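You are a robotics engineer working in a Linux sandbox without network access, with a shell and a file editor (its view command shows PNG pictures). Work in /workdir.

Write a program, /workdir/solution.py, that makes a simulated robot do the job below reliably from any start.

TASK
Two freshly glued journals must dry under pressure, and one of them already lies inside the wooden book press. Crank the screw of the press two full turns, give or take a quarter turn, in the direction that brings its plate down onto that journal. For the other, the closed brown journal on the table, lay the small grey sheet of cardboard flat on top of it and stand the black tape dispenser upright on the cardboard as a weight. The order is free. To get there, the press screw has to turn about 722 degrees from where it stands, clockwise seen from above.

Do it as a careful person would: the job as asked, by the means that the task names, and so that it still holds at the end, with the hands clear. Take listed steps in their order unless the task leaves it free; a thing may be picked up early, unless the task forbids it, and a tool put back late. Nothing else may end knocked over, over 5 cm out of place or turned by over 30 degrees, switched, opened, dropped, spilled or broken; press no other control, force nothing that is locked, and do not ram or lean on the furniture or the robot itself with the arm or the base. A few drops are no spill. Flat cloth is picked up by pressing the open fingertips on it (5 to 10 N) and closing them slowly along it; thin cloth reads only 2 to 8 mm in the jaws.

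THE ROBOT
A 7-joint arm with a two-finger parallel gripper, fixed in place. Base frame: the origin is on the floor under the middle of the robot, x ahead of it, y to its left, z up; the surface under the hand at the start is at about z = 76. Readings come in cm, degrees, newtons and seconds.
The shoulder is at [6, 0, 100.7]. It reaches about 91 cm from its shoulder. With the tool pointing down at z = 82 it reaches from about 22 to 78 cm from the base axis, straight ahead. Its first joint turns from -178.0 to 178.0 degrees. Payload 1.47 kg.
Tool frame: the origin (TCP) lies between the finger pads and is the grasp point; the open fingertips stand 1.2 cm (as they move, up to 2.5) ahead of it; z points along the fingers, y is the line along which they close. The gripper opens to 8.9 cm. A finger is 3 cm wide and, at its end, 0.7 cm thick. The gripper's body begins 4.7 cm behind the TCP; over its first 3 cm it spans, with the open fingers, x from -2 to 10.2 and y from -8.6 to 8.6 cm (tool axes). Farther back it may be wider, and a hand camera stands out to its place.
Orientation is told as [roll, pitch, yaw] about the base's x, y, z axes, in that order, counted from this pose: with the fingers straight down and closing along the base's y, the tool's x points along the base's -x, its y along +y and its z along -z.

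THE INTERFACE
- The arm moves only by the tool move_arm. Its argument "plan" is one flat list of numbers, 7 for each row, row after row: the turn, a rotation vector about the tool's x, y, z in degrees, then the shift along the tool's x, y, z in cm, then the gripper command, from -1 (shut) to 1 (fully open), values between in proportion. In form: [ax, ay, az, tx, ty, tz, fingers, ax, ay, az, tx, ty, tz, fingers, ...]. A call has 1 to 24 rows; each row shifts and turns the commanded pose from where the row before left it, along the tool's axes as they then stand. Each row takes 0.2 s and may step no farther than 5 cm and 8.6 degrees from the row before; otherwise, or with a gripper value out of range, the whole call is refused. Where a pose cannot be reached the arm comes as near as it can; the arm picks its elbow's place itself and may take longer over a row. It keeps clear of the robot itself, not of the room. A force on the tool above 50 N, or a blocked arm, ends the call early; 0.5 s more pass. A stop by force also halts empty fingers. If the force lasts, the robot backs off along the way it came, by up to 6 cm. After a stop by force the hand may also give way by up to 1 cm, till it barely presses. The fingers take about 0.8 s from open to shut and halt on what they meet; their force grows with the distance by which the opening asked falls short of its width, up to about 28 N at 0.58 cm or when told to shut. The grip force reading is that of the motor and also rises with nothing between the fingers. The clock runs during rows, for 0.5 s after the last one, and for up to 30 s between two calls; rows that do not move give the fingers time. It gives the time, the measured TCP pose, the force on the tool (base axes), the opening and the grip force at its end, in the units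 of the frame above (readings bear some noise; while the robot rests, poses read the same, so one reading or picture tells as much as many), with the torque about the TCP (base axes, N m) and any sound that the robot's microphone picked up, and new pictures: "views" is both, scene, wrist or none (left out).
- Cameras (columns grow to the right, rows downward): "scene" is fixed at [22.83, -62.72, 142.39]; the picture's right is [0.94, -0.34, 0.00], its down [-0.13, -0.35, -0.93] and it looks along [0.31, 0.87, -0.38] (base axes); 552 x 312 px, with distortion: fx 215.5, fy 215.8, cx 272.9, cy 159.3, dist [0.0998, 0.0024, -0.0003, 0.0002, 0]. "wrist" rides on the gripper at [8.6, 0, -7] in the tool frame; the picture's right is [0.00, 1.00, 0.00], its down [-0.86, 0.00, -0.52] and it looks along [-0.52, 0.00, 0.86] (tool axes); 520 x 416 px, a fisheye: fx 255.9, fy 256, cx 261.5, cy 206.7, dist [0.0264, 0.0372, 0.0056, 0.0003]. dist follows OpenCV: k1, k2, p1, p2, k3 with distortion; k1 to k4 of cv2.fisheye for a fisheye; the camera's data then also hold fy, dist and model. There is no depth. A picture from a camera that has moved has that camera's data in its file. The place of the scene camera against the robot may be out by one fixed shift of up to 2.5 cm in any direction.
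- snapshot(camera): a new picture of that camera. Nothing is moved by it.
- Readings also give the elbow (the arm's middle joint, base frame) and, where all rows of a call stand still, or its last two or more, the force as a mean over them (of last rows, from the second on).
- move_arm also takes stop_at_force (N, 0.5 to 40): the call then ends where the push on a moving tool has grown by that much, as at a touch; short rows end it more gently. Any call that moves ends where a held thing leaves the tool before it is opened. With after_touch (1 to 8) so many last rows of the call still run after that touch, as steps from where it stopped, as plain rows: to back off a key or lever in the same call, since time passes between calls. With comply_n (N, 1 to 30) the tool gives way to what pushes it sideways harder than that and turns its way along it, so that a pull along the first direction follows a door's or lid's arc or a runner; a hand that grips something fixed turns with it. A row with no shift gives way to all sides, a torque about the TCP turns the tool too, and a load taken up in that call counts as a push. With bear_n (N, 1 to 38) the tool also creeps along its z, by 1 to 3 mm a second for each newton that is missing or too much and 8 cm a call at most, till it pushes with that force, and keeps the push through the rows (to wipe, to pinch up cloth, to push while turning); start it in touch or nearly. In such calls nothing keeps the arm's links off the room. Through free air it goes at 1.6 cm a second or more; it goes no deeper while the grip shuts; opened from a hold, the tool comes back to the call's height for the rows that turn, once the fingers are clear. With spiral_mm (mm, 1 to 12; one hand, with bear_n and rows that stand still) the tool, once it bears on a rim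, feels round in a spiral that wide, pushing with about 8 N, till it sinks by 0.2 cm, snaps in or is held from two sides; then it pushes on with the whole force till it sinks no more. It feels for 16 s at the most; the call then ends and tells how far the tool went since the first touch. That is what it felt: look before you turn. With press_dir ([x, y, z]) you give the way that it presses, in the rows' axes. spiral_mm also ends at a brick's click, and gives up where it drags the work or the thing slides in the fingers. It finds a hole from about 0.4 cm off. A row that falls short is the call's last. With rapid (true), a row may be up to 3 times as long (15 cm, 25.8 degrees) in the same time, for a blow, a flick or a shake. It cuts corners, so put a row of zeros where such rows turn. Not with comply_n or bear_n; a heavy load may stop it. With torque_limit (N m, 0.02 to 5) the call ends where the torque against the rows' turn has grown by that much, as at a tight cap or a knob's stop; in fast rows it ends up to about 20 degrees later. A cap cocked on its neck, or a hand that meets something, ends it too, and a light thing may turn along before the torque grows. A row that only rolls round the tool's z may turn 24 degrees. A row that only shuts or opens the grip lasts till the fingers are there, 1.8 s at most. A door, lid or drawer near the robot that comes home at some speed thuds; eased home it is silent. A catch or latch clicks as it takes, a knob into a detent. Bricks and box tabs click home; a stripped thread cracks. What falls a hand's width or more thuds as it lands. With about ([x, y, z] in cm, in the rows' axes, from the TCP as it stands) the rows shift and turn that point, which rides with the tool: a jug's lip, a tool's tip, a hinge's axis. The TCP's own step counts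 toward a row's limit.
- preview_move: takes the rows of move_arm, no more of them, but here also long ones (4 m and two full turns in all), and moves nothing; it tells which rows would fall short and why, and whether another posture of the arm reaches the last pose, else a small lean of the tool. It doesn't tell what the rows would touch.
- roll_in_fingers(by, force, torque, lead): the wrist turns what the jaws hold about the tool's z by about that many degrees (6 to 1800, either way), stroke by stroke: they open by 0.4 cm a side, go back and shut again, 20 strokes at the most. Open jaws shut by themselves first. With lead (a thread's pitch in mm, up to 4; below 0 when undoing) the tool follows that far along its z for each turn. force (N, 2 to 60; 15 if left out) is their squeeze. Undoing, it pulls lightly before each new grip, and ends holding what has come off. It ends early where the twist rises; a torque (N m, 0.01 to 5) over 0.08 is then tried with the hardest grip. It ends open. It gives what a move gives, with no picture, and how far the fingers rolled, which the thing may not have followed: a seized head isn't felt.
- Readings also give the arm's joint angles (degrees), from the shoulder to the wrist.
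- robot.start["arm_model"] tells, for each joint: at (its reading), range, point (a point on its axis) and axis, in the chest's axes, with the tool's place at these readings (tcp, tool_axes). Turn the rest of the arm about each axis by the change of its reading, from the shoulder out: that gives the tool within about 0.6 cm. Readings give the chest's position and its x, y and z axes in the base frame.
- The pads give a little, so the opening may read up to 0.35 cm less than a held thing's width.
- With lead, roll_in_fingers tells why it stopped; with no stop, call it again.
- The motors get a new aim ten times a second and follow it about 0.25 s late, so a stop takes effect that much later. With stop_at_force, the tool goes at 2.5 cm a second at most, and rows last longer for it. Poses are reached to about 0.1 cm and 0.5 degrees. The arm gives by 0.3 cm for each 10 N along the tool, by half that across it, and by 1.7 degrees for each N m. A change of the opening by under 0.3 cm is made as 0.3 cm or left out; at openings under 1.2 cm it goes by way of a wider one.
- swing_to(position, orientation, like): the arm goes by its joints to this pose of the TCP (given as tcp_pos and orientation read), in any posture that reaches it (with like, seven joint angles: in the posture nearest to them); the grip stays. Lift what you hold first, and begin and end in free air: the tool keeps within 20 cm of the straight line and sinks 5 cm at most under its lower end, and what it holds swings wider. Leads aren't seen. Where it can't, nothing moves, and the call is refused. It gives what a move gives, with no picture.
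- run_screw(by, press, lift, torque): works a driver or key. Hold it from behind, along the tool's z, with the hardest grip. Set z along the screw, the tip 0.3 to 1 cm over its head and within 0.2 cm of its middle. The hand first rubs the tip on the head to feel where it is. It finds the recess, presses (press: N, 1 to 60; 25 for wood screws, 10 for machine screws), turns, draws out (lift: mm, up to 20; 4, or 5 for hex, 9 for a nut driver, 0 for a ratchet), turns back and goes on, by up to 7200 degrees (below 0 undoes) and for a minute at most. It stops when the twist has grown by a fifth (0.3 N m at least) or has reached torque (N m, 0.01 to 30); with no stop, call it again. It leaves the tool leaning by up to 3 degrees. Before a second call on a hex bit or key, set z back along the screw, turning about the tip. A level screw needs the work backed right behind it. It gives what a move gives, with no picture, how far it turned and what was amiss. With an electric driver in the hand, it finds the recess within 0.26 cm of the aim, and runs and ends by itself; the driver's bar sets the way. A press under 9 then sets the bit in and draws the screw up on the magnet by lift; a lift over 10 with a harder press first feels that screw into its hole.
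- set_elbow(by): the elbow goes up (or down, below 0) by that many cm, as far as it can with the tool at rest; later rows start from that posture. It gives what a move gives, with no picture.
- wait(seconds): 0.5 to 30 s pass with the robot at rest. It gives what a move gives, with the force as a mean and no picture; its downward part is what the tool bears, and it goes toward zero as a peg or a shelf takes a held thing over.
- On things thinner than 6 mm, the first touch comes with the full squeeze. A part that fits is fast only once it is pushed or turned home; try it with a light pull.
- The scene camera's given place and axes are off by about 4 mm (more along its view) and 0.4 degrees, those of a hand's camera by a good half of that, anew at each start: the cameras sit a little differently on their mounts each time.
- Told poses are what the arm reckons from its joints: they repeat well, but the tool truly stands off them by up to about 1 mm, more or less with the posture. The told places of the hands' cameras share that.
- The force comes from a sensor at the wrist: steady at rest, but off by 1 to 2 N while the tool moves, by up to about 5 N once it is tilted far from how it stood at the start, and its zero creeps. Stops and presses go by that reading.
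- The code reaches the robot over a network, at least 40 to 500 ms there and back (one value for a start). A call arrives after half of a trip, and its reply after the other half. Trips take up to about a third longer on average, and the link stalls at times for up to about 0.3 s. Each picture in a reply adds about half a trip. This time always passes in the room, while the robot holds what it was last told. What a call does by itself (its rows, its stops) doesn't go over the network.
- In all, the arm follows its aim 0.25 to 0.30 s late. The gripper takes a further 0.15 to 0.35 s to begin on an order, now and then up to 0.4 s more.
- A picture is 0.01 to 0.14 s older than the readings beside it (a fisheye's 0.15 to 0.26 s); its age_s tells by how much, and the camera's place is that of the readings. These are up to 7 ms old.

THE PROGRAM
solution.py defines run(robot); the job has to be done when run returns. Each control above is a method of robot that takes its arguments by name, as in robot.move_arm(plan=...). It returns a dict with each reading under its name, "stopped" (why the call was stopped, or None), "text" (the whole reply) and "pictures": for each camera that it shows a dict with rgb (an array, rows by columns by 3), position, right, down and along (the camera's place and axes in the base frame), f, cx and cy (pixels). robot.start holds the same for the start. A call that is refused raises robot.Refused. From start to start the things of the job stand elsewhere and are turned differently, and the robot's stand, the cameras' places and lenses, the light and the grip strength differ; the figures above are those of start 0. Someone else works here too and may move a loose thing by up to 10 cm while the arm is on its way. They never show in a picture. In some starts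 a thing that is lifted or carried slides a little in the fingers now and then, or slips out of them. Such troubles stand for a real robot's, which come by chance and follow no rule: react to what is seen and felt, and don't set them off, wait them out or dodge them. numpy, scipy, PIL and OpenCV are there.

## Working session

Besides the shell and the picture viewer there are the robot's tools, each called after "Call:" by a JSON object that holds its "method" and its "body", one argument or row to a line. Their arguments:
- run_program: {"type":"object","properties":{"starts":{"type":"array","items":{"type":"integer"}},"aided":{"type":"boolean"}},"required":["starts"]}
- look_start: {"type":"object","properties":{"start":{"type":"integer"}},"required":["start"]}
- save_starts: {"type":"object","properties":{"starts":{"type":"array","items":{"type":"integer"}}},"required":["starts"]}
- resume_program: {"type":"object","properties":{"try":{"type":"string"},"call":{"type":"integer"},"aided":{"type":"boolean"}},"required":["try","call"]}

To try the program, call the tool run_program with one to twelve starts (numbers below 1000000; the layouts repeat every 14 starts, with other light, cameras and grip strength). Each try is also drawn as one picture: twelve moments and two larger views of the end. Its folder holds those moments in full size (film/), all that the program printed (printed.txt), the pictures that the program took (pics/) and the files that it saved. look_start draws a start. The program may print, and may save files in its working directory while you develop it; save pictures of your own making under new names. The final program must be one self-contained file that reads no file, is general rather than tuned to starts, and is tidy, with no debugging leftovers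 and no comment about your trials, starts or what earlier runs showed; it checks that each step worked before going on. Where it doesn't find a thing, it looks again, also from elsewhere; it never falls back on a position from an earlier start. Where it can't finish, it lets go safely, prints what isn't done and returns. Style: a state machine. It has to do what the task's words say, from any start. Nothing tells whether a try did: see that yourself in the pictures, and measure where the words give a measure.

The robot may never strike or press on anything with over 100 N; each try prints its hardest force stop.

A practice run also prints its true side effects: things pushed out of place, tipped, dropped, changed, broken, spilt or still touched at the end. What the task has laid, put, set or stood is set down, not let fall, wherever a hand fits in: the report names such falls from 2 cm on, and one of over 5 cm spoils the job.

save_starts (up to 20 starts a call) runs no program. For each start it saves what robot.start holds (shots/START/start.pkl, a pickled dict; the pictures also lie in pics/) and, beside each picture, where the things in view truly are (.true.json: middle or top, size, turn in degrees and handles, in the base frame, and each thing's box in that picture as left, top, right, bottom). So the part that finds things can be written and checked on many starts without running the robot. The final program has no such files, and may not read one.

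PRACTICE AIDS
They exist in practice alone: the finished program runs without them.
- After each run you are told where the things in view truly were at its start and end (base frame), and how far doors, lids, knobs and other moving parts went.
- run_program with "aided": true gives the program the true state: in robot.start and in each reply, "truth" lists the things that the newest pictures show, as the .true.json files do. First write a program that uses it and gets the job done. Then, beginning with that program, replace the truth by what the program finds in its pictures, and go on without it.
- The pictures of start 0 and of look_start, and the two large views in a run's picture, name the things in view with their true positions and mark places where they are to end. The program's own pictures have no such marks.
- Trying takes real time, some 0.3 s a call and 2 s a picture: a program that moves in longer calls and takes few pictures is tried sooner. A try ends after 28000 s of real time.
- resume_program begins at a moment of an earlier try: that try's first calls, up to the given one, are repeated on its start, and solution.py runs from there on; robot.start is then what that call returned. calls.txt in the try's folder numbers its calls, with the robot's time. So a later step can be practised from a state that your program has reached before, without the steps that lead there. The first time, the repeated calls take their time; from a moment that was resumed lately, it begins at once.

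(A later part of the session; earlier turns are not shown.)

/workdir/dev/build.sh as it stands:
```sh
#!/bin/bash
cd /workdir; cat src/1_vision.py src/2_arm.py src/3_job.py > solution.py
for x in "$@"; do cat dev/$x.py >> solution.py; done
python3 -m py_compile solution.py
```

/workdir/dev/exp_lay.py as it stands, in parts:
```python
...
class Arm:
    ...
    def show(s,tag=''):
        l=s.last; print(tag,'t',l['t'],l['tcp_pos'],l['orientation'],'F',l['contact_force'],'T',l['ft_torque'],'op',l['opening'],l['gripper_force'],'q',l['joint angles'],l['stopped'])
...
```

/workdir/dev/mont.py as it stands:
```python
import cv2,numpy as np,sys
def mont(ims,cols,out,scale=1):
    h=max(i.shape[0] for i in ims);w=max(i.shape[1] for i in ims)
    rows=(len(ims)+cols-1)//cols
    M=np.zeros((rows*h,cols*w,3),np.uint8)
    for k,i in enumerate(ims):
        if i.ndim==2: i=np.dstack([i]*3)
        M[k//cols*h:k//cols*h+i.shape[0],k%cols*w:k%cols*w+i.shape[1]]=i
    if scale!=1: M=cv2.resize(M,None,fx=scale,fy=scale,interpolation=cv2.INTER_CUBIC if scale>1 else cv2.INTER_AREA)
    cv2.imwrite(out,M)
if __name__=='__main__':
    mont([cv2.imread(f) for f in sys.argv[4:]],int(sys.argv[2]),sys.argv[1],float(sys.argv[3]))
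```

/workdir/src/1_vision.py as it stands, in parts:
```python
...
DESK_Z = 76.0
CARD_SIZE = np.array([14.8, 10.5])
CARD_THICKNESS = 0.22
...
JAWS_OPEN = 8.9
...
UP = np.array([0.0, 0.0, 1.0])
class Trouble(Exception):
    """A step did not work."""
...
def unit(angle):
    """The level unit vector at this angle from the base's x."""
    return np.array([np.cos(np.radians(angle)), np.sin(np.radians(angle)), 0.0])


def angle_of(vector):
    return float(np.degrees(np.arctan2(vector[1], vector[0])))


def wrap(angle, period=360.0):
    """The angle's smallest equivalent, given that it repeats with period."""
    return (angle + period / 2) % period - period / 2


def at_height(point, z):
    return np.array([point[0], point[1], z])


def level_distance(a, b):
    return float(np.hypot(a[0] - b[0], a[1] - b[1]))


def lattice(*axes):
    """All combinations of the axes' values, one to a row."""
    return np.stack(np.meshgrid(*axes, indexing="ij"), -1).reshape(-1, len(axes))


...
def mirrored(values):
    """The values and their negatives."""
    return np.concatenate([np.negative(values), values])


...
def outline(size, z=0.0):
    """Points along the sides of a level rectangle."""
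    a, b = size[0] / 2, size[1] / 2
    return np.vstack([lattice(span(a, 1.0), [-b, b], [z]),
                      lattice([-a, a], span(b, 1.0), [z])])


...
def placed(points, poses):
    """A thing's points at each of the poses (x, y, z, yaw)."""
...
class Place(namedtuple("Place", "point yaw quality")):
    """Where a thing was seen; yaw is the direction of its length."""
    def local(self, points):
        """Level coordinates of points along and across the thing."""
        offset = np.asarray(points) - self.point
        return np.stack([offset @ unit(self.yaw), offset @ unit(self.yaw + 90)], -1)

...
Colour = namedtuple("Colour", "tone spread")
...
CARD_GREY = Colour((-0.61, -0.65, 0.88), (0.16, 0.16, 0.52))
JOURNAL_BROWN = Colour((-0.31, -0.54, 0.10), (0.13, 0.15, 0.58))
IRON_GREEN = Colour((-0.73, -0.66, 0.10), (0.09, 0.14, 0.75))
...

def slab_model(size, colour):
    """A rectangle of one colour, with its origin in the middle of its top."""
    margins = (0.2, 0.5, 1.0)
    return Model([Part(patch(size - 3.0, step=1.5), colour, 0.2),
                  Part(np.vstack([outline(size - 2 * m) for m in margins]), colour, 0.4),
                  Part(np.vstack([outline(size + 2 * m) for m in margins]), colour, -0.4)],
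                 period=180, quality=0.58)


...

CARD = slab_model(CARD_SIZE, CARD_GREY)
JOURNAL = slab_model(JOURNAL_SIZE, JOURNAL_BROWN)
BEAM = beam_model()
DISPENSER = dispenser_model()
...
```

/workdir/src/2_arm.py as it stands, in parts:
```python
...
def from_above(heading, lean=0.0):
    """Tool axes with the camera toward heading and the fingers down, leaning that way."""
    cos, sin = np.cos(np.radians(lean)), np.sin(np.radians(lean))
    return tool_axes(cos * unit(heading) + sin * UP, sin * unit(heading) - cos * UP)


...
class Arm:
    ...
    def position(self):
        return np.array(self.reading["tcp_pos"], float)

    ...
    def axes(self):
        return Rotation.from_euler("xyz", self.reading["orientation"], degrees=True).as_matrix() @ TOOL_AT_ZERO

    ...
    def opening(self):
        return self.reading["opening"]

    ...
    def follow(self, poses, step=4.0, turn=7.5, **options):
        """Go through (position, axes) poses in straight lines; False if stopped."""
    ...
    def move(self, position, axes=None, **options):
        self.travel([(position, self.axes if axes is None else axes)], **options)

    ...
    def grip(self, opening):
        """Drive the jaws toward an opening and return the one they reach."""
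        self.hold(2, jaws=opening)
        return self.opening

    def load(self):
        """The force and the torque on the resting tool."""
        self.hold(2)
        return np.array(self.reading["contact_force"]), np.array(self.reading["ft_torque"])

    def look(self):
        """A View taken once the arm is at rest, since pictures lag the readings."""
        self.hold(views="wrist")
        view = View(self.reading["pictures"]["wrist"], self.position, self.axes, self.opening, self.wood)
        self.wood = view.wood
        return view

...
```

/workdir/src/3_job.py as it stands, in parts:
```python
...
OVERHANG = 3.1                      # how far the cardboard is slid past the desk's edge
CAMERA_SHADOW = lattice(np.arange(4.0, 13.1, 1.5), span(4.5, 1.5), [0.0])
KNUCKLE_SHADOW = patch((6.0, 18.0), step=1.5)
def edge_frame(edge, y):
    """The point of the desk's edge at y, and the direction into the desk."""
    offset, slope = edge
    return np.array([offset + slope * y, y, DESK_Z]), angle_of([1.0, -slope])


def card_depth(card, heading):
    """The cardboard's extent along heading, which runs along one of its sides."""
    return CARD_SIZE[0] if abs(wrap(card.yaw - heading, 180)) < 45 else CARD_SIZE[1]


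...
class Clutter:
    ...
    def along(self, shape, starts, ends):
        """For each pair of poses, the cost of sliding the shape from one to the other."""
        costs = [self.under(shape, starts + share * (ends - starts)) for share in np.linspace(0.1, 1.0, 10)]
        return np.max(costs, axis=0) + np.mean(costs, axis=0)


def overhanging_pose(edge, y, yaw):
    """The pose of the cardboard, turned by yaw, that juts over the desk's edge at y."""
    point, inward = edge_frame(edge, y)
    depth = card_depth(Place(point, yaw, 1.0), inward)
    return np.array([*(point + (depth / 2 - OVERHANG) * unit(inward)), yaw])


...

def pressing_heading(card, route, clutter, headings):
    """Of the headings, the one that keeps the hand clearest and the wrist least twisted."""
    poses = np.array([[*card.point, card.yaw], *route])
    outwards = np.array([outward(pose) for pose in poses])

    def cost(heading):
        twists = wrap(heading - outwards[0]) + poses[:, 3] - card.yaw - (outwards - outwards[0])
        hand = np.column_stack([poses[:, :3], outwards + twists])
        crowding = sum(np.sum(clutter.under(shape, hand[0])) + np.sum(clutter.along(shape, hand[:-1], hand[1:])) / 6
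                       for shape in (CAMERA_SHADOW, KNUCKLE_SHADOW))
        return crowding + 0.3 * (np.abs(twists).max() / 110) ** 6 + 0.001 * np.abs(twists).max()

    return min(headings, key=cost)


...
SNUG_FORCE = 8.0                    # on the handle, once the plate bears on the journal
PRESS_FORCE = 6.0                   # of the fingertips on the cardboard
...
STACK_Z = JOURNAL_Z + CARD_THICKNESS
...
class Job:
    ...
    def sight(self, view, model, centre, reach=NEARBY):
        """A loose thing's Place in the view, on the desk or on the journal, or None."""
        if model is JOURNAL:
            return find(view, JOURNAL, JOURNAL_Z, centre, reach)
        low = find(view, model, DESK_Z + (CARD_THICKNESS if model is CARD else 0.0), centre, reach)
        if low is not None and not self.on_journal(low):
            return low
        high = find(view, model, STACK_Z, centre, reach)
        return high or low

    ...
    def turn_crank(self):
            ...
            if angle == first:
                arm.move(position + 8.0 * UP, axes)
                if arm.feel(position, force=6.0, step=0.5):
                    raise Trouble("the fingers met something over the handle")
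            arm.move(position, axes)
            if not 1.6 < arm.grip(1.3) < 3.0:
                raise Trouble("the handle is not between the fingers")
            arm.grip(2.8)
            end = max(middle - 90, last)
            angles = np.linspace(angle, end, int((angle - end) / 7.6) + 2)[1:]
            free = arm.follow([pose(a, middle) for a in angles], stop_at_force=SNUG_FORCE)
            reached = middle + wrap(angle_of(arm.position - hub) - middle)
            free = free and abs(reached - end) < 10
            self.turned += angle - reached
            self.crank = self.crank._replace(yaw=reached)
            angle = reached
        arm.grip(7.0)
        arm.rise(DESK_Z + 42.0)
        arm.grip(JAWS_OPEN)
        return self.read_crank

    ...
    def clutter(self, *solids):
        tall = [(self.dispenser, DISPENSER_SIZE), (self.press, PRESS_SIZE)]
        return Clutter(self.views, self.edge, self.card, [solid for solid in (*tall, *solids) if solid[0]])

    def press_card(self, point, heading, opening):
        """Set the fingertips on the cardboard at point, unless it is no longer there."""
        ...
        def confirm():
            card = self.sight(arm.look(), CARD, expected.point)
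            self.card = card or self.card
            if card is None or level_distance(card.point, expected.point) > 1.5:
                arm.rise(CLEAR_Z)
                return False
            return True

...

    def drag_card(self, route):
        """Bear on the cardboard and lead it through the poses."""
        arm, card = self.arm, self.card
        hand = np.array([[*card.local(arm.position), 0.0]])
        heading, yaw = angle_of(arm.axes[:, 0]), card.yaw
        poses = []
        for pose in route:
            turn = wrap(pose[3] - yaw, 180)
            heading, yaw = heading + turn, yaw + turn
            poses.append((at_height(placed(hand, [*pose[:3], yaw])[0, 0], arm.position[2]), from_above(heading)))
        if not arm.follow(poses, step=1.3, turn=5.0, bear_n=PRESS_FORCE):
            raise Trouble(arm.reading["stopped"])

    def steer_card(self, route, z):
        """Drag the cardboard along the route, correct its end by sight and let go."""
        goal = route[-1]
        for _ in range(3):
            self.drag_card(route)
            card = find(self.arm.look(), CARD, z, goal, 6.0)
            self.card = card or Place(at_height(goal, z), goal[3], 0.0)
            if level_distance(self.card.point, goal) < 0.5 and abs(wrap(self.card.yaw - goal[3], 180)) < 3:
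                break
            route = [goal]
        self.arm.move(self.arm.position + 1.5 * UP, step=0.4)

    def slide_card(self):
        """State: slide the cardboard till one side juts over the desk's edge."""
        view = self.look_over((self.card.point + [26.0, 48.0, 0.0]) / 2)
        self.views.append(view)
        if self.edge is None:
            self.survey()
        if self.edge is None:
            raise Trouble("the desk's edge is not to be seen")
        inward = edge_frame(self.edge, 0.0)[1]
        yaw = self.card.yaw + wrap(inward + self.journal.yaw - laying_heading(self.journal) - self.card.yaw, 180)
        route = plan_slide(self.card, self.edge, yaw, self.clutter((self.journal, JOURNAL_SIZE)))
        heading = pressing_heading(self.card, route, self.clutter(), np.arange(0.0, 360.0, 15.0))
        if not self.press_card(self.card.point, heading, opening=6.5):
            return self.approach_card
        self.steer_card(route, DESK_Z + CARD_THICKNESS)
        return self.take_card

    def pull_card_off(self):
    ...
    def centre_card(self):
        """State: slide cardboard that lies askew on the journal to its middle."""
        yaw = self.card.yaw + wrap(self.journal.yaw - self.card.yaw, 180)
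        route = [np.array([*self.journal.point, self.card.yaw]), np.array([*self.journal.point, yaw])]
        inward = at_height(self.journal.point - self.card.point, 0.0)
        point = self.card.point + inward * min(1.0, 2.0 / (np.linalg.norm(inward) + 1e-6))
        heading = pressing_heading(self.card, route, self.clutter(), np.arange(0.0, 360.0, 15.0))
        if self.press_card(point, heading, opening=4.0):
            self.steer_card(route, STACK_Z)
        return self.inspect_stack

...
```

```bash
cd /workdir; head -84 runs/009_start8/log.txt | cut -c1-230
```

```text
1 survey/swing t 3.9 [42.0, 12.0, 120.0] F [-0.5, 0.2, -0.2] op 8.88   S0.0 C([51.6, 37.5, 76.1], -70.0, 0, 76.0) J([35.2, 19.4, 76.9], 87.0, 0, 76.0) D([38.1, -10.5, 79.6], -18.0, 0, 76.0)
2 survey/wide_views/move t 4.9 [42.0, 12.1, 120.0] F [-0.1, 0.1, -0.4] op 8.88  
3 survey/wide_views/look t 5.9 [42.0, 12.1, 120.0] F [-0.2, 0.0, -0.4] op 8.88  
     find JOURNAL 78.2 45.0 ([35.8, 20.1], 176.8, 0.94)
     find CARD 76.2 45.0 ([52.2, 38.3], 20.2, 0.96)
     find DISPENSER 76.0 45.0 ([38.9, -10.0], 341.2, 0.63)
4 read_crank/move t 9.9 [60.0, 0.1, 122.1] F [-0.2, 0.8, -0.5] op 8.88  
5 read_crank/look t 11.7 [60.0, -0.0, 122.1] F [-0.3, 0.6, -0.2] op 8.88  
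     find BEAM 94.1 45.0 ([74.6, -0.1], 90.4, 0.87)
6 read_crank/look_down/move t 13.7 [71.6, -0.1, 116.4] F [-0.5, 0.7, -0.8] op 8.88  
7 read_crank/look_down/look t 14.6 [71.6, -0.1, 116.4] F [-0.2, 0.7, -0.6] op 8.88  
     find BEAM 94.1 3.0 ([74.8, -0.3], 90.4, 0.75)
8 turn_crank/grip t 16.5 [71.6, -0.1, 116.4] F [-0.2, 0.8, -0.6] op 6.01  
9 turn_crank/move t 18.6 [77.9, 9.2, 113.6] F [-0.5, 1.2, 0.1] op 6.01  
10 turn_crank/feel t 22.8 [77.7, 9.3, 105.5] F [-0.2, 1.1, 0.0] op 6.01  
11 turn_crank/move t 23.8 [77.9, 9.2, 105.6] F [-0.4, 1.3, 0.1] op 6.01  
12 turn_crank/grip t 25.8 [77.8, 9.2, 105.6] F [-0.2, 0.9, 0.3] op 2.52   S-0.09999999999990905
13 turn_crank/grip t 27.5 [77.8, 9.2, 105.6] F [0.1, 1.4, 0.2] op 2.79  
14 turn_crank t 39.6 [74.9, -10.3, 105.2] F [1.1, 1.0, -0.1] op 2.79   S157.0
15 turn_crank/grip t 41.4 [74.9, -10.3, 105.2] F [0.3, 0.2, -0.4] op 6.01  
16 turn_crank/move t 44.9 [74.9, -10.3, 105.2] F [-0.3, 1.2, 0.2] op 6.01  
17 turn_crank/grip t 46.7 [74.9, -10.7, 105.2] F [-0.6, -1.9, 0.4] op 2.52   S158.5999999999999
18 turn_crank/grip t 48.4 [74.9, -10.4, 105.2] F [0.5, 0.2, 0.1] op 2.79   S158.70000000000005
19 turn_crank t 61.8 [74.9, 9.8, 104.8] F [0.0, -0.7, -0.6] op 2.83   S344.9000000000001
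20 turn_crank/grip t 63.5 [74.9, 9.8, 104.8] F [0.6, 0.7, -0.4] op 6.01  
21 turn_crank/move t 67.0 [74.9, 9.7, 104.8] F [-0.4, 1.3, 0.2] op 6.01  
22 turn_crank/grip t 69.0 [74.9, 9.5, 104.9] F [0.3, -1.4, 0.1] op 2.52   S344.0999999999999
23 turn_crank/grip t 70.6 [74.9, 9.7, 104.9] F [-0.5, 1.3, 0.4] op 2.76  
24 turn_crank t 84.0 [74.8, -10.4, 104.4] F [0.7, 1.2, -0.7] op 2.79   S517.8
25 turn_crank/grip t 85.8 [74.8, -10.4, 104.4] F [0.4, 0.6, -0.7] op 6.01  
26 turn_crank/move t 89.0 [74.8, -10.4, 104.4] F [-0.3, 1.6, 0.2] op 6.01  
27 turn_crank/grip t 90.8 [74.8, -10.6, 104.4] F [-0.3, -2.0, 0.2] op 2.52   S519.4000000000001
28 turn_crank/grip t 92.4 [74.8, -10.3, 104.4] F [-0.6, 1.0, 0.0] op 2.79   S520.0999999999999
29 turn_crank t 104.6 [70.4, 8.4, 104.2] F [0.2, 0.8, -1.0] op 2.79 stopped in row 22: the force on the tool changed by as much as was asked; the commanded po  S677.4000000000001
30 turn_crank/grip t 106.7 [70.4, 8.4, 104.2] F [0.2, 0.8, -1.1] op 6.99  
31 turn_crank/rise/move t 108.6 [70.3, 8.4, 118.0] F [0.5, 0.6, -1.1] op 6.99  
32 turn_crank/grip t 110.4 [70.3, 8.4, 118.0] F [0.6, 0.7, -1.1] op 8.88  
33 read_crank/move t 113.1 [60.1, 0.1, 122.0] F [-0.4, 0.8, -0.9] op 8.88  
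34 read_crank/look t 114.8 [60.0, 0.1, 122.0] F [-0.7, 1.0, -0.8] op 8.88  
     find BEAM 94.1 45.0 ([74.6, -0.1], 89.8, 0.72)
35 read_crank/look_down/move t 117.0 [71.6, -0.0, 116.2] F [0.1, 1.1, -1.1] op 8.88  
36 read_crank/look_down/look t 117.9 [71.6, -0.0, 116.3] F [-0.1, 0.8, -0.9] op 8.88  
     find BEAM 94.1 3.0 ([74.8, -0.2], 89.8, 0.82)
37 read_crank/move t 120.9 [42.0, 12.0, 120.0] F [-0.4, 0.5, -0.8] op 8.88  
38 inspect_stack/locate/look_over/look_down/move t 124.0 [30.3, 16.5, 99.1] F [0.0, 0.8, -0.6] op 8.88  
39 inspect_stack/locate/look_over/look_down/look t 124.9 [30.4, 16.5, 99.1] F [-0.2, 0.8, -0.6] op 8.88  
     find DISPENSER 76.0 12.0 None
     find DISPENSER 78.4 12.0 None
     find CARD 76.2 12.0 None
     find CARD 78.4 12.0 None
     find JOURNAL 78.2 12.0 ([35.4, 20.2], 177.4, 0.98)
40 approach_card/locate/look_over/look_down/move t 128.3 [47.1, 34.3, 98.9] F [-0.4, 0.7, -0.7] op 8.88  
41 approach_card/locate/look_over/look_down/look t 129.3 [47.1, 34.3, 98.9] F [-0.5, 0.6, -0.5] op 8.88  
     find CARD 76.2 12.0 ([51.7, 38.1], 19.9, 1.0)
42 slide_card/look_over/look_down/move t 131.2 [34.9, 37.9, 99.0] F [-0.2, 0.4, -0.7] op 8.88  
43 slide_card/look_over/look_down/look t 132.1 [34.9, 37.9, 99.0] F [-0.3, 0.7, -0.8] op 8.88  
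44 slide_card/press_card/grip t 134.2 [34.9, 37.9, 99.0] F [-0.3, 0.6, -0.6] op 6.47  
45 slide_card/press_card t 137.1 [51.7, 38.3, 85.0] F [0.1, 0.3, -0.5] op 6.47  
46 slide_card/press_card/confirm/look t 138.1 [51.6, 38.3, 85.0] F [-0.4, -0.3, -0.4] op 6.47  
     find CARD 76.2 12.0 ([52.0, 37.9], 20.2, 0.96)
47 slide_card/press_card/feel t 140.8 [51.8, 38.1, 81.1] F [-0.2, 0.4, -0.6] op 6.47   C([55.3, 32.9, 76.1], -66.0, 0, 76.0)
48 slide_card/press_card/feel t 144.9 [51.8, 38.2, 78.2] F [-0.2, 0.3, 0.1] op 6.53 stopped in row 17: the force on the tool changed by as much as was asked; the commanded po 
49 slide_card/press_card/confirm/look t 145.9 [51.8, 38.2, 78.2] F [0.0, 0.2, 0.0] op 6.53  
     find CARD 76.2 12.0 ([55.7, 33.1], 23.3, 0.93)
50 slide_card/press_card/confirm/rise/move t 148.3 [51.8, 38.0, 97.0] F [-0.2, 0.3, -0.7] op 6.47  
51 approach_card/locate/look_over/look_down/move t 150.1 [50.3, 29.6, 99.0] F [-0.5, 0.5, -0.6] op 6.47  
52 approach_card/locate/look_over/look_down/look t 151.1 [50.3, 29.6, 99.1] F [-0.5, 0.6, -0.7] op 6.47  
     find CARD 76.2 12.0 ([55.5, 33.5], 23.3, 1.0)
53 slide_card/look_over/look_down/move t 153.0 [36.5, 35.8, 99.0] F [-0.7, 0.6, -1.0] op 6.47  
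54 slide_card/look_over/look_down/look t 153.9 [36.5, 35.8, 99.0] F [-0.5, 0.6, -1.0] op 6.47  
55 slide_card/press_card/grip t 155.3 [36.5, 35.8, 99.0] F [-0.5, 0.4, -1.0] op 6.47  
56 slide_card/press_card t 158.1 [55.4, 33.5, 85.0] F [-0.2, 0.1, -0.7] op 6.47  
57 slide_card/press_card/confirm/look t 159.1 [55.4, 33.5, 85.1] F [-0.3, 0.0, -0.5] op 6.47  
     find CARD 76.2 12.0 ([55.5, 33.4], 23.1, 0.98)
58 slide_card/press_card/feel t 161.9 [55.5, 33.6, 80.9] F [-0.3, 0.1, -0.9] op 6.47  
59 slide_card/press_card/feel t 165.9 [55.6, 33.6, 78.2] F [-0.3, 0.3, -0.1] op 6.47 stopped in row 16: the force on the tool changed by as much as was asked; the commanded po 
60 slide_card/press_card/confirm/look t 166.9 [55.6, 33.6, 78.2] F [-0.4, 0.5, -0.6] op 6.47  
     find CARD 76.2 12.0 ([55.4, 33.4], 23.4, 0.75)
61 slide_card/steer_card/drag_card t 172.7 [30.3, 50.2, 78.2] F [0.7, -0.9, 5.8] op 6.57   C([30.1, 49.5, 76.1], -66.0, 0, 76.0)
62 slide_card/steer_card/drag_card t 177.7 [22.0, 50.4, 78.2] F [1.9, -0.1, 6.2] op 6.6   C([22.5, 49.3, 76.1], -64.0, 0, 76.0)
63 slide_card/steer_card/look t 178.7 [22.0, 50.4, 78.2] F [1.8, -0.1, 6.1] op 6.6  
     find CARD 76.2 6.0 None
64 slide_card/steer_card/move t 180.5 [21.8, 50.2, 79.2] F [-0.4, 0.0, -0.7] op 6.47   C([22.4, 49.2, 76.1], -64.0, 0, 76.0)
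65 take_card/locate/look_over/rise/move t 182.5 [21.9, 50.4, 97.0] F [0.0, 0.8, -0.9] op 6.47  
```

```bash
cd /workdir
sed -n 85,112p runs/009_start8/log.txt | cut -c1-200; cat > dev/show.py <<'E'
import sys,pickle; sys.path.insert(0,'dev')
from mont import mont
P=dict(pickle.load(open(f'runs/{sys.argv[1]}/pics.pkl','rb')))
mont([P[int(n)]['pictures']['wrist']['rgb'][:,:,::-1] for n in sys.argv[2:]],3,'pics/m.png',.8)
E
python3 dev/show.py 009_start8 60 63 67
```

```text
66 take_card/locate/look_over/look_down/move t 184.0 [20.0, 43.8, 99.0] F [-0.7, 0.5, -0.6] op 6.47  
67 take_card/locate/look_over/look_down/look t 185.0 [20.0, 43.8, 99.1] F [-0.4, 0.8, -0.5] op 6.47  
     find CARD 76.2 12.0 ([22.1, 49.8], 25.8, 0.92)
68 approach_card/locate/look_over/look_down/move t 186.2 [20.1, 43.6, 99.0] F [-0.7, 0.7, -0.6] op 6.47  
69 approach_card/locate/look_over/look_down/look t 187.2 [20.1, 43.6, 99.0] F [-0.7, 0.6, -0.6] op 6.47  
     find CARD 76.2 12.0 ([22.1, 49.8], 25.8, 0.93)
70 slide_card/look_over/look_down/move t 188.4 [21.8, 42.8, 99.0] F [-1.0, 0.6, -0.9] op 6.47  
71 slide_card/look_over/look_down/look t 189.4 [21.8, 42.8, 99.1] F [-0.6, 0.4, -1.0] op 6.47  
72 slide_card/press_card/grip t 190.8 [21.8, 42.8, 99.1] F [-0.6, 0.2, -0.8] op 6.47  
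73 slide_card/press_card t 193.0 [22.1, 49.8, 84.9] F [-0.1, -0.2, -0.9] op 6.47  
74 slide_card/press_card/confirm/look t 194.0 [22.1, 49.8, 84.9] F [-0.5, 0.1, -1.0] op 6.47  
     find CARD 76.2 12.0 ([22.4, 49.8], 205.6, 0.9)
75 slide_card/press_card/feel t 196.6 [22.1, 49.8, 81.1] F [-0.5, 0.3, -0.8] op 6.47  
76 slide_card/press_card/feel t 200.7 [22.1, 49.9, 78.2] F [-0.5, 0.0, -0.2] op 6.47 stopped in row 17: the force on the tool changed by as much as was asked; the commanded po  C([22.5, 49.3, 76.1], -
77 slide_card/press_card/confirm/look t 201.8 [22.1, 49.9, 78.2] F [-0.2, 0.1, -0.5] op 6.47  
     find CARD 76.2 12.0 None
     find CARD 78.4 12.0 None
78 slide_card/press_card/confirm/rise/move t 204.3 [22.0, 49.8, 97.0] F [-0.7, 0.6, -0.8] op 6.47  
79 approach_card/locate/look_over/look_down/move t 206.1 [20.4, 43.6, 99.0] F [-0.4, 0.6, -0.9] op 6.47  
80 approach_card/locate/look_over/look_down/look t 207.1 [20.4, 43.7, 99.0] F [-0.3, 0.6, -0.6] op 6.47  
     find CARD 76.2 12.0 ([22.1, 49.8], 25.8, 0.92)
81 slide_card/look_over/look_down/move t 208.3 [21.9, 42.7, 99.0] F [0.0, 0.4, -0.8] op 6.47  
82 slide_card/look_over/look_down/look t 209.3 [21.8, 42.8, 99.0] F [-0.5, 0.7, -0.8] op 6.47  
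83 slide_card/press_card/grip t 210.7 [21.8, 42.8, 99.0] F [-0.4, 0.6, -0.8] op 6.47  
84 slide_card/press_card t 212.9 [22.3, 49.8, 85.0] F [-0.7, -0.1, -1.0] op 6.47  
85 slide_card/press_card/confirm/look t 213.9 [22.2, 49.8, 85.0] F [-0.6, 0.4, -0.9] op 6.47  
     find CARD 76.2 12.0 ([22.5, 49.8], 25.8, 0.9)
86 slide_card/press_card/feel t 216.5 [22.1, 49.9, 81.1] F [-0.4, 0.6, -1.0] op 6.47  
```

View /workdir/pics/m.png

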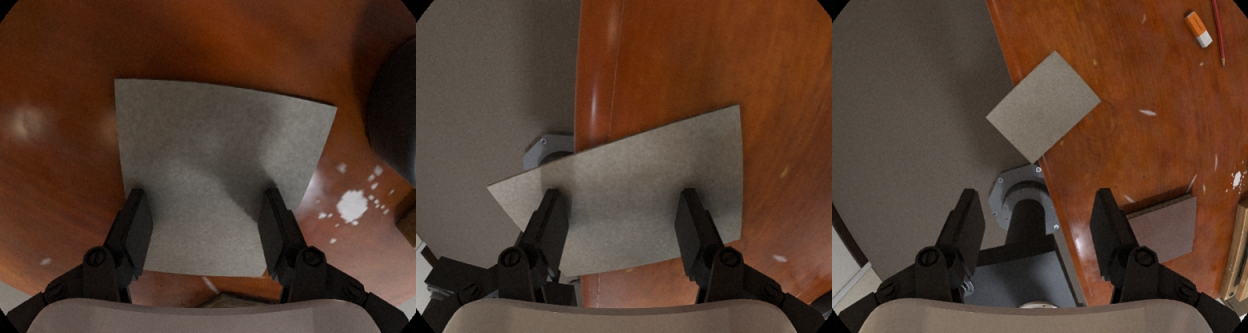

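```bash
cd /workdir; cat > dev/ed.py <<'E'
class F:
    def __init__(s,p): s.p='/workdir/src/'+p; s.s=open(s.p).read()
    def rep(s,a,b):
        assert s.s.count(a)==1,(s.s.count(a),a); s.s=s.s.replace(a,b); return s
    def between(s,a,b,new):
        assert s.s.count(a)==1,(s.s.count(a),a); i=s.s.index(a); j=s.s.index(b,i); s.s=s.s[:i]+new+s.s[j:]; return s
    def save(s): open(s.p,'w').write(s.s)
E
python3 - <<'E'
import sys; sys.path.insert(0,'dev')
from ed import F
f=F('1_vision.py')
f.rep('JOURNAL_BROWN = ','SHADED_GREY = Colour((-0.61, -0.66, 0.55), (0.14, 0.14, 0.95))\nJOURNAL_BROWN = ')
f.rep('def slab_model(size, colour):','def slab_model(size, colour, quality):').rep('period=180, quality=0.58)','period=180, quality=quality)')
f.rep('CARD = slab_model(CARD_SIZE, CARD_GREY)','CARD = slab_model(CARD_SIZE, CARD_GREY, 0.58)\nSHADED_CARD = slab_model(CARD_SIZE, SHADED_GREY, 0.45)      # as it looks close under the hand').rep('JOURNAL_BROWN)','JOURNAL_BROWN, 0.55)')
f.save()
f=F('3_job.py')
f.between('def overhanging_pose','def pressing_heading','''def edge_pose(edge, y, yaw, overhang):
    """The pose of the cardboard, turned by yaw, that juts so far over the desk's edge at y."""
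    point, inward = edge_frame(edge, y)
    depth = card_depth(Place(point, yaw, 1.0), inward)
    return np.array([*(point + (depth / 2 - overhang) * unit(inward)), yaw])


def plan_slide(card, edge, yaw, clutter):
    """Poses that lead the cardboard past the clutter to the desk's edge, turned to yaw, and over it.

    Fingertips can turn the cardboard only while it slides, so the turn is spread over the way.
    """
    shape = outline(CARD_SIZE)
    start = np.array([*at_height(card.point, DESK_Z), card.yaw])
    spots = lattice(np.arange(20.0, 64.0, 2.5), np.arange(20.0, 66.0, 2.5), [DESK_Z], np.linspace(card.yaw, yaw, 5))
    spots = spots[spots[:, 0] > edge[0] + edge[1] * spots[:, 1] + 7.0]

    def leg_cost(starts, ends):
        length = np.linalg.norm((ends - starts)[:, :2], axis=1)
        too_short = np.maximum(TURNING_RADIUS * np.radians(np.abs((ends - starts)[:, 3])) - length, 0.0)
        return length + 4 * too_short + 300 * clutter.along(shape, starts, ends)

    to_spot = leg_cost(start, spots)
    plans = []
    for y in np.arange(44.0, 57.0, 3.0):        # beside the robot's stand, within its reach
        brink = edge_pose(edge, y, yaw, -1.0)
        cost = to_spot + leg_cost(spots, brink) + 0.7 * abs(y - 47.0)
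        plans.append((cost.min(), [spots[cost.argmin()], brink, edge_pose(edge, y, yaw, OVERHANG)]))
    return min(plans, key=lambda plan: plan[0])[1]


''')
f.rep("CAMERA_SHADOW = ","TURNING_RADIUS = 18.0               # of the tightest curve on which it follows the fingertips\nCAMERA_SHADOW = ")
f.rep("(CARD_THICKNESS if model is CARD else 0.0)","(0.0 if model is DISPENSER else CARD_THICKNESS)")
f.rep("self.sight(arm.look(), CARD, expected.point)","self.sight(arm.look(), SHADED_CARD, expected.point)")
f.between('    def drag_card','    def slide_card','''    def drag_card(self, route):
        """Bear on the cardboard, lead it through the poses and see where it has got to."""
        arm, card = self.arm, self.card
        hand = np.array([[*card.local(arm.position), 0.0]])
        heading, yaw = angle_of(arm.axes[:, 0]), card.yaw
        poses = []
        for pose in route:
            turn = wrap(pose[3] - yaw, 180)
            heading, yaw = heading + turn, yaw + turn
            poses.append((at_height(placed(hand, [*pose[:3], yaw])[0, 0], arm.position[2]), from_above(heading)))
        if not arm.follow(poses, step=1.5, turn=5.0, bear_n=PRESS_FORCE):
            raise Trouble(arm.reading["stopped"])
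        card = self.sight(arm.look(), SHADED_CARD, route[-1])
        self.card = card or Place(route[-1][:3], yaw, 0.0)
        return card is not None and level_distance(card.point, route[-1]) < 3 and abs(wrap(card.yaw - yaw, 180)) < 20

    def leave_card(self):
        self.arm.move(self.arm.position + 1.5 * UP, step=0.4)

''')
f.rep('''        heading = pressing_heading(self.card, route, self.clutter(), np.arange(0.0, 360.0, 15.0))
        if not self.press_card(self.card.point, heading, opening=6.5):
            return self.approach_card
        self.steer_card(route, DESK_Z + CARD_THICKNESS)
        return self.take_card
''','''        heading = pressing_heading(self.card, route, self.clutter(), self.card.yaw + mirrored([60, 75, 90, 105, 120]))
        if not self.press_card(self.card.point, heading, JAWS_OPEN):
            return self.approach_card
        followed = self.drag_card(route[:-1]) and self.drag_card(route[-1:])
        self.leave_card()
        return self.take_card if followed else self.approach_card
''')
f.rep('''            self.steer_card(route, DESK_Z + CARD_THICKNESS)
''','''            self.drag_card(route)
            self.leave_card()
''').rep('''            self.steer_card(route, STACK_Z)
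''','''            self.drag_card(route)
            self.leave_card()
''')
f.rep('''        followed = self.drag_card(route[:-1]) and self.drag_card(route[-1:])
        self.leave_card()
        return self.take_card if followed else self.approach_card
''','''        if self.drag_card(route[:-1]):
            self.drag_card(route[-1:])
        self.leave_card()
        return self.take_card
''')
f.between("            end = max(middle - 90, last)","        arm.grip(7.0)",'''            end = max(middle - 90, last)
            while free and angle > end + 3:
                angles = np.linspace(angle, end, int((angle - end) / 7.6) + 2)[1:]
                arm.follow([pose(a, middle) for a in angles], stop_at_force=SNUG_FORCE)
                gained = angle - middle - wrap(angle_of(arm.position - hub) - middle)
                angle, free = angle - gained, gained > 4 or angle - gained <= end + 3
                self.turned += gained
                self.crank = self.crank._replace(yaw=angle)
''')
f.save()
E
cat > dev/sum.py <<'E'
import sys,re,glob
# condensed log: stops, truth changes and failed finds
for d in sys.argv[1:]:
    print('==',d)
    for l in open(f'runs/{d}/log.txt'):
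        l=l.rstrip().replace('the force on the tool changed by as much as was asked; the commanded po','touch')
        if l.startswith('     find'): continue
        if 'stopped' in l or re.search(r' [CDJS][\(\-0-9]',l):
            l=re.sub(r'(\.\d)\d{5,}',r'\1',l); l=re.sub(r' t [\d.]+','',l).replace(', ',',')
            print(l[:220])
E
dev/build.sh dbg
```

```text
(no output)
```

Call:
{"method": "run_program", "body": {
  "starts": [8],
  "aided": true
}}

```text
start 8: the program ran to its end; ended at 490 s after 225 calls; force stops 0; side effects: none; picture: runs/010_start8/film.png
truly, at the start (base frame, cm): press screw middle [74.9, 0.8, 98.9], turned to 1278.0 degrees (shut 0.0, open 2925.0); grey board middle [51.6, 37.5, 76.1], turned -70.0 degrees; sewn journal middle [35.2, 19.4, 76.9], turned 87.0 degrees; tape dispenser middle [38.1, -10.5, 79.6], turned -18.0 degrees
truly, at the end (base frame, cm): press screw middle [73.9, 0.8, 97.4], turned to 1955.5 degrees (shut 0.0, open 2925.0); grey board middle [34.6, 20.1, 78.3], turned -94.0 degrees; sewn journal middle [35.2, 19.6, 76.9], turned 87.0 degrees; tape dispenser middle [34.4, 20.8, 82.0], turned -4.0 degrees; brown journal front board middle [35.2, 19.7, 78.1], turned to -0.0 degrees (shut 0.0, open 175.0)
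truly, parts that move: press screw turns from 0 (shut) to 2925 (open) degrees: 1278 at the start, 1277.5 to 1955.5 on the way, 1955.5 at the end; brown journal front board turns from 0 (shut) to 175 (open) degrees: -0 at the start, -0 to -0 on the way, -0 at the end; press platen slides from 0 (shut) to 65 (open) mm: 28.4 at the start, 28.4 to 43.5 on the way, 43.5 at the end; fifth signature turns from 0 (shut) to 175 (open) degrees: -0 at the start, -0 to -0 on the way, -0 at the end; fourth signature turns from 0 (shut) to 175 (open) degrees: -0 at the start, -0 to -0 on the way, -0 at the end; second signature turns from 0 (shut) to 175 (open) degrees: -0 at the start, -0 to -0 on the way, -0 at the end; third signature turns from 0 (shut) to 175 (open) degrees: -0 at the start, -0 to -0 on the way, -0 at the end; cover spine turns from 90 (shut) to 0 (open) degrees: -0 at the start, -0 to -0 on the way, -0 at the end
set_dispenser: stopped in row 20: the held thing left the tool; the commanded pose is now the measured one
set_dispenser: stopped in row 13: the held thing left the tool; the commanded pose is now the measured one
Done: the screw went 678 degrees, and the brown journal is weighted.
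```

```bash
cd /workdir; python3 dev/sum.py 010_start8 | tail -n +9
```

```text
24 turn_crank [74.8,-10.2,104.4] F [0.9,0.8,-0.8] op 2.76   S517.5
25 turn_crank/grip [74.8,-10.2,104.5] F [0.2,0.8,-0.6] op 6.01   S517.7
27 turn_crank/grip [74.7,-10.7,104.5] F [-0.1,-2.2,0.0] op 2.52   S519.7
28 turn_crank/grip [74.8,-10.3,104.5] F [0.0,0.7,-0.4] op 2.79   S520.0
29 turn_crank [70.1,8.6,104.0] F [0.5,0.4,-0.8] op 2.79 stopped in row 21: touch  S676.3
30 turn_crank [70.3,8.7,104.1] F [0.1,0.6,-1.0] op 2.79 stopped in row 2: touchs  S677.5
49 slide_card/press_card/feel [51.6,38.2,77.5] F [-0.2,0.1,0.4] op 8.88 stopped in row 18: touch
51 slide_card/drag_card [25.5,46.9,77.4] F [0.5,-0.7,6.5] op 8.92   C([26.3,46.8,76.1],-1.0,0,76.0)
53 slide_card/drag_card [21.3,46.6,77.4] F [1.3,0.5,4.6] op 8.92   C([22.0,46.6,76.1],-1.0,0,76.0)
55 slide_card/leave_card/move [21.1,46.5,78.6] F [-0.3,0.1,-0.8] op 8.84   C([21.9,46.5,76.1],-1.0,0,76.0)
65 take_card/grip [16.0,47.1,76.2] F [-0.1,1.3,0.0] op 0.23   C([21.9,46.5,76.2],-1.0,0,76.1)
66 lay_card/carry [17.0,47.0,81.2] F [-0.4,1.2,-1.5] op 0.23   C([22.3,46.5,78.8],-1.0,24,76.5)
67 lay_card/carry [31.2,30.5,83.9] F [0.4,-0.7,-1.1] op 0.23   C([32.0,25.2,81.5],-76.0,24,79.2)
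68 lay_card/carry [35.7,24.9,83.9] F [0.3,-1.0,-0.8] op 0.23   C([34.9,19.6,81.5],-92.0,24,79.2)
70 lay_card/feel [35.6,24.8,82.8] F [0.5,-1.0,-0.3] op 0.23 stopped in row 12: touch  C([34.9,19.5,80.5],-92.0,24,78.2)
71 lay_card/lower_card/grip [35.6,24.8,82.8] F [0.6,-1.0,-0.7] op 1.48   C([34.9,19.6,80.2],-93.0,20,78.2)
72 lay_card/lower_card/move [35.5,24.2,83.7] F [0.1,-0.7,-0.8] op 3.0   C([34.8,19.3,80.2],-92.0,21,78.2)
73 lay_card/lower_card [35.6,24.3,81.8] F [0.2,-0.6,-0.9] op 3.0   C([34.8,19.3,79.1],-92.0,9,78.2)
74 lay_card/lower_card/move [35.7,27.9,81.8] F [0.2,-0.5,-0.8] op 3.0   C([34.8,19.3,78.3],-92.0,0,78.2)
90 take_dispenser/grip [38.5,-10.2,79.2] F [-3.3,-1.9,3.1] op 5.8   D([38.2,-10.1,79.6],-17.0,0,76.0)
91 take_dispenser/move [38.6,-10.1,80.0] F [-0.7,0.2,-6.4] op 5.8   D([38.2,-10.0,80.4],-18.0,0,76.8)
92 take_dispenser/load [38.6,-10.1,80.0] F [-0.6,0.1,-7.0] op 5.8   D([38.2,-10.0,80.5],-18.0,0,76.8)
93 set_dispenser [35.0,18.6,83.3] F [-0.4,0.2,-6.8] op 5.8   D([34.7,18.6,83.3],-3.0,1,79.6)
94 set_dispenser [34.9,19.9,83.4] F [-0.6,0.2,-6.7] op 5.8   D([34.5,19.9,83.3],-2.0,1,79.6)
95 set_dispenser/feel [34.9,19.9,82.1] F [-0.7,-0.1,-6.5] op 5.8 stopped in row 12: touch  D([34.5,19.9,82.1],-2.0,0,78.4)
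97 set_dispenser/grip [34.9,19.8,82.0] F [-0.5,0.2,-0.9] op 8.16   D([34.5,19.9,82.0],-2.0,0,78.4)
112 take_dispenser/grip [35.6,20.1,81.4] F [-0.7,0.1,-0.5] op 5.84   C([34.9,19.5,78.3],-93.0,0,78.2) D([34.6,20.1,82.0],-2.0,0,78.4)
113 take_dispenser/move [35.6,20.1,82.4] F [-0.7,0.3,-7.5] op 5.84   C([34.8,19.5,78.3],-93.0,0,78.2) D([34.5,20.2,83.0],-2.0,1,79.3)
115 set_dispenser [37.0,19.2,83.1] F [-0.9,0.4,-7.0] op 5.8   D([35.9,19.3,83.4],-3.0,2,79.6)
116 set_dispenser/feel [37.0,19.3,81.8] F [-0.3,0.1,-7.2] op 5.8 stopped in row 11: touch  D([35.9,19.4,82.2],-3.0,1,78.5)
117 set_dispenser [37.0,19.3,81.7] F [0.7,0.3,-1.6] op 5.8   C([34.7,19.5,78.3],-93.0,0,78.2) D([35.9,19.4,82.1],-3.0,0,78.4)
118 set_dispenser/grip [37.0,19.3,81.7] F [-0.8,0.1,-0.5] op 8.16   C([34.7,19.4,78.3],-93.0,0,78.2) D([35.9,19.3,82.0],-3.0,0,78.4)
131 take_dispenser/grip [36.3,19.5,81.4] F [-0.8,-0.5,-0.6] op 5.8   C([34.7,19.7,78.3],-93.0,0,78.2) J([35.2,19.5,76.9],87.0,0,76.0) D([35.9,19.6,82.0],-3.0,0,78.4)
132 take_dispenser/move [36.3,19.6,82.4] F [-0.3,-0.4,-5.6] op 5.8   C([34.7,19.6,78.3],-93.0,0,78.2) D([35.9,19.6,83.1],-3.0,0,79.4)
133 take_dispenser/load [36.3,19.6,82.4] F [-0.4,-0.4,-6.8] op 5.8   D([35.9,19.6,83.0],-3.0,0,79.4)
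134 set_dispenser [38.5,-5.3,83.6] F [-5.0,6.2,15.0] op 2.52 stopped in row 20: the held thing left the tool; the commanded pose is now the measured on  D([37.7,-4.8,79.6],-16.0,1,76.0)
135 withdraw/feel [38.4,-5.3,83.6] F [1.1,2.3,-0.8] op 1.89 stopped in row 2: touchs  D([37.6,-5.0,79.6],-15.0,1,76.0)
136 withdraw/grip [38.3,-5.4,83.6] F [-0.5,-0.1,-0.6] op 6.99   D([37.5,-5.1,79.6],-15.0,0,76.0)
155 take_dispenser/move [38.0,-5.1,79.9] F [-0.9,-0.2,-7.3] op 5.8   D([37.5,-5.0,80.5],-15.0,0,76.9)
157 set_dispenser [34.7,20.3,83.1] F [-0.9,-0.4,-7.1] op 5.8   D([34.3,20.3,83.7],-3.0,0,80.0)
158 set_dispenser/feel [34.6,20.3,81.5] F [-1.4,-0.1,-6.0] op 5.8 stopped in row 14: touch  D([34.2,20.3,82.1],-3.0,0,78.4)
159 set_dispenser [34.7,20.3,81.5] F [-1.9,-0.4,-1.5] op 5.8   C([34.7,19.7,78.3],-93.0,0,78.2) D([34.3,20.3,82.1],-3.0,0,78.4)
160 set_dispenser/grip [34.7,20.3,81.4] F [-1.2,-0.5,-0.8] op 8.16   C([34.7,19.6,78.3],-93.0,0,78.2) D([34.2,20.3,82.0],-3.0,0,78.4)
173 take_dispenser/grip [35.2,20.5,81.5] F [-1.0,-0.1,0.9] op 5.8   C([34.7,19.9,78.3],-94.0,0,78.2) D([34.3,20.6,82.0],-4.0,0,78.4)
174 take_dispenser/move [35.2,20.4,82.4] F [-0.9,-0.4,-6.9] op 5.8   C([34.6,19.8,78.3],-94.0,0,78.2) D([34.3,20.5,83.0],-4.0,0,79.4)
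175 take_dispenser/load [35.2,20.4,82.4] F [-0.9,-0.4,-6.8] op 5.8   D([34.3,20.5,83.0],-4.0,0,79.3)
176 set_dispenser [36.3,19.8,83.1] F [-0.9,-0.1,-6.9] op 5.8   D([35.4,19.8,83.7],-3.0,0,80.0)
177 set_dispenser/feel [36.3,19.7,81.5] F [-1.3,-0.1,-5.8] op 5.8 stopped in row 14: touch  C([34.7,19.8,78.3],-94.0,0,78.2) D([35.4,19.8,82.1],-3.0,0,78.4)
178 set_dispenser [36.4,19.7,81.5] F [-1.0,-0.3,-3.8] op 5.8   D([35.5,19.8,82.1],-3.0,0,78.4)
179 set_dispenser/grip [36.4,19.8,81.4] F [-0.6,-0.3,-0.8] op 8.16   D([35.5,19.8,82.0],-3.0,0,78.4)
192 take_dispenser/grip [35.9,19.9,81.4] F [-0.4,-0.1,-0.5] op 5.8   C([34.7,20.0,78.3],-94.0,0,78.2) D([35.5,20.0,82.0],-3.0,0,78.4)
193 take_dispenser/move [35.9,20.0,82.4] F [-1.0,0.0,-6.6] op 5.8   C([34.6,20.0,78.3],-94.0,0,78.2) D([35.5,20.0,83.0],-3.0,0,79.4)
195 set_dispenser [37.5,5.1,83.8] F [-0.4,-2.8,-0.7] op 2.92 stopped in row 13: the held thing left the tool; the commanded pose is now the measured on  C([34.6,20.1,78.3],-94.0,0,78.2) J([35.2,19.6,76.9],87.0,0,76.0) D(
196 withdraw/feel [37.6,5.2,83.7] F [0.5,-1.7,-0.3] op 1.89 stopped in row 1: touchs  D([36.7,5.4,79.6],-10.0,0,76.0)
197 withdraw/grip [37.5,5.4,83.7] F [-0.7,-0.1,-0.2] op 6.99   D([36.6,5.4,79.6],-10.0,0,76.0)
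211 take_dispenser/grip [37.0,5.5,79.0] F [-2.8,-3.9,3.8] op 5.8   D([36.6,5.6,79.6],-10.0,0,76.0)
212 take_dispenser/move [37.0,5.6,80.0] F [-0.8,-0.3,-6.7] op 5.8   D([36.6,5.6,80.5],-10.0,0,76.9)
214 set_dispenser [34.7,20.7,83.0] F [-1.0,-0.3,-6.8] op 5.8   D([34.4,20.8,83.6],-4.0,0,80.0)
215 set_dispenser/feel [34.7,20.7,81.5] F [-0.7,-0.1,-6.0] op 5.8 stopped in row 14: touch  D([34.4,20.8,82.1],-4.0,0,78.4)
217 set_dispenser/grip [34.7,20.8,81.3] F [-0.6,-0.3,-0.3] op 8.16   D([34.4,20.8,82.0],-4.0,0,78.4)
```

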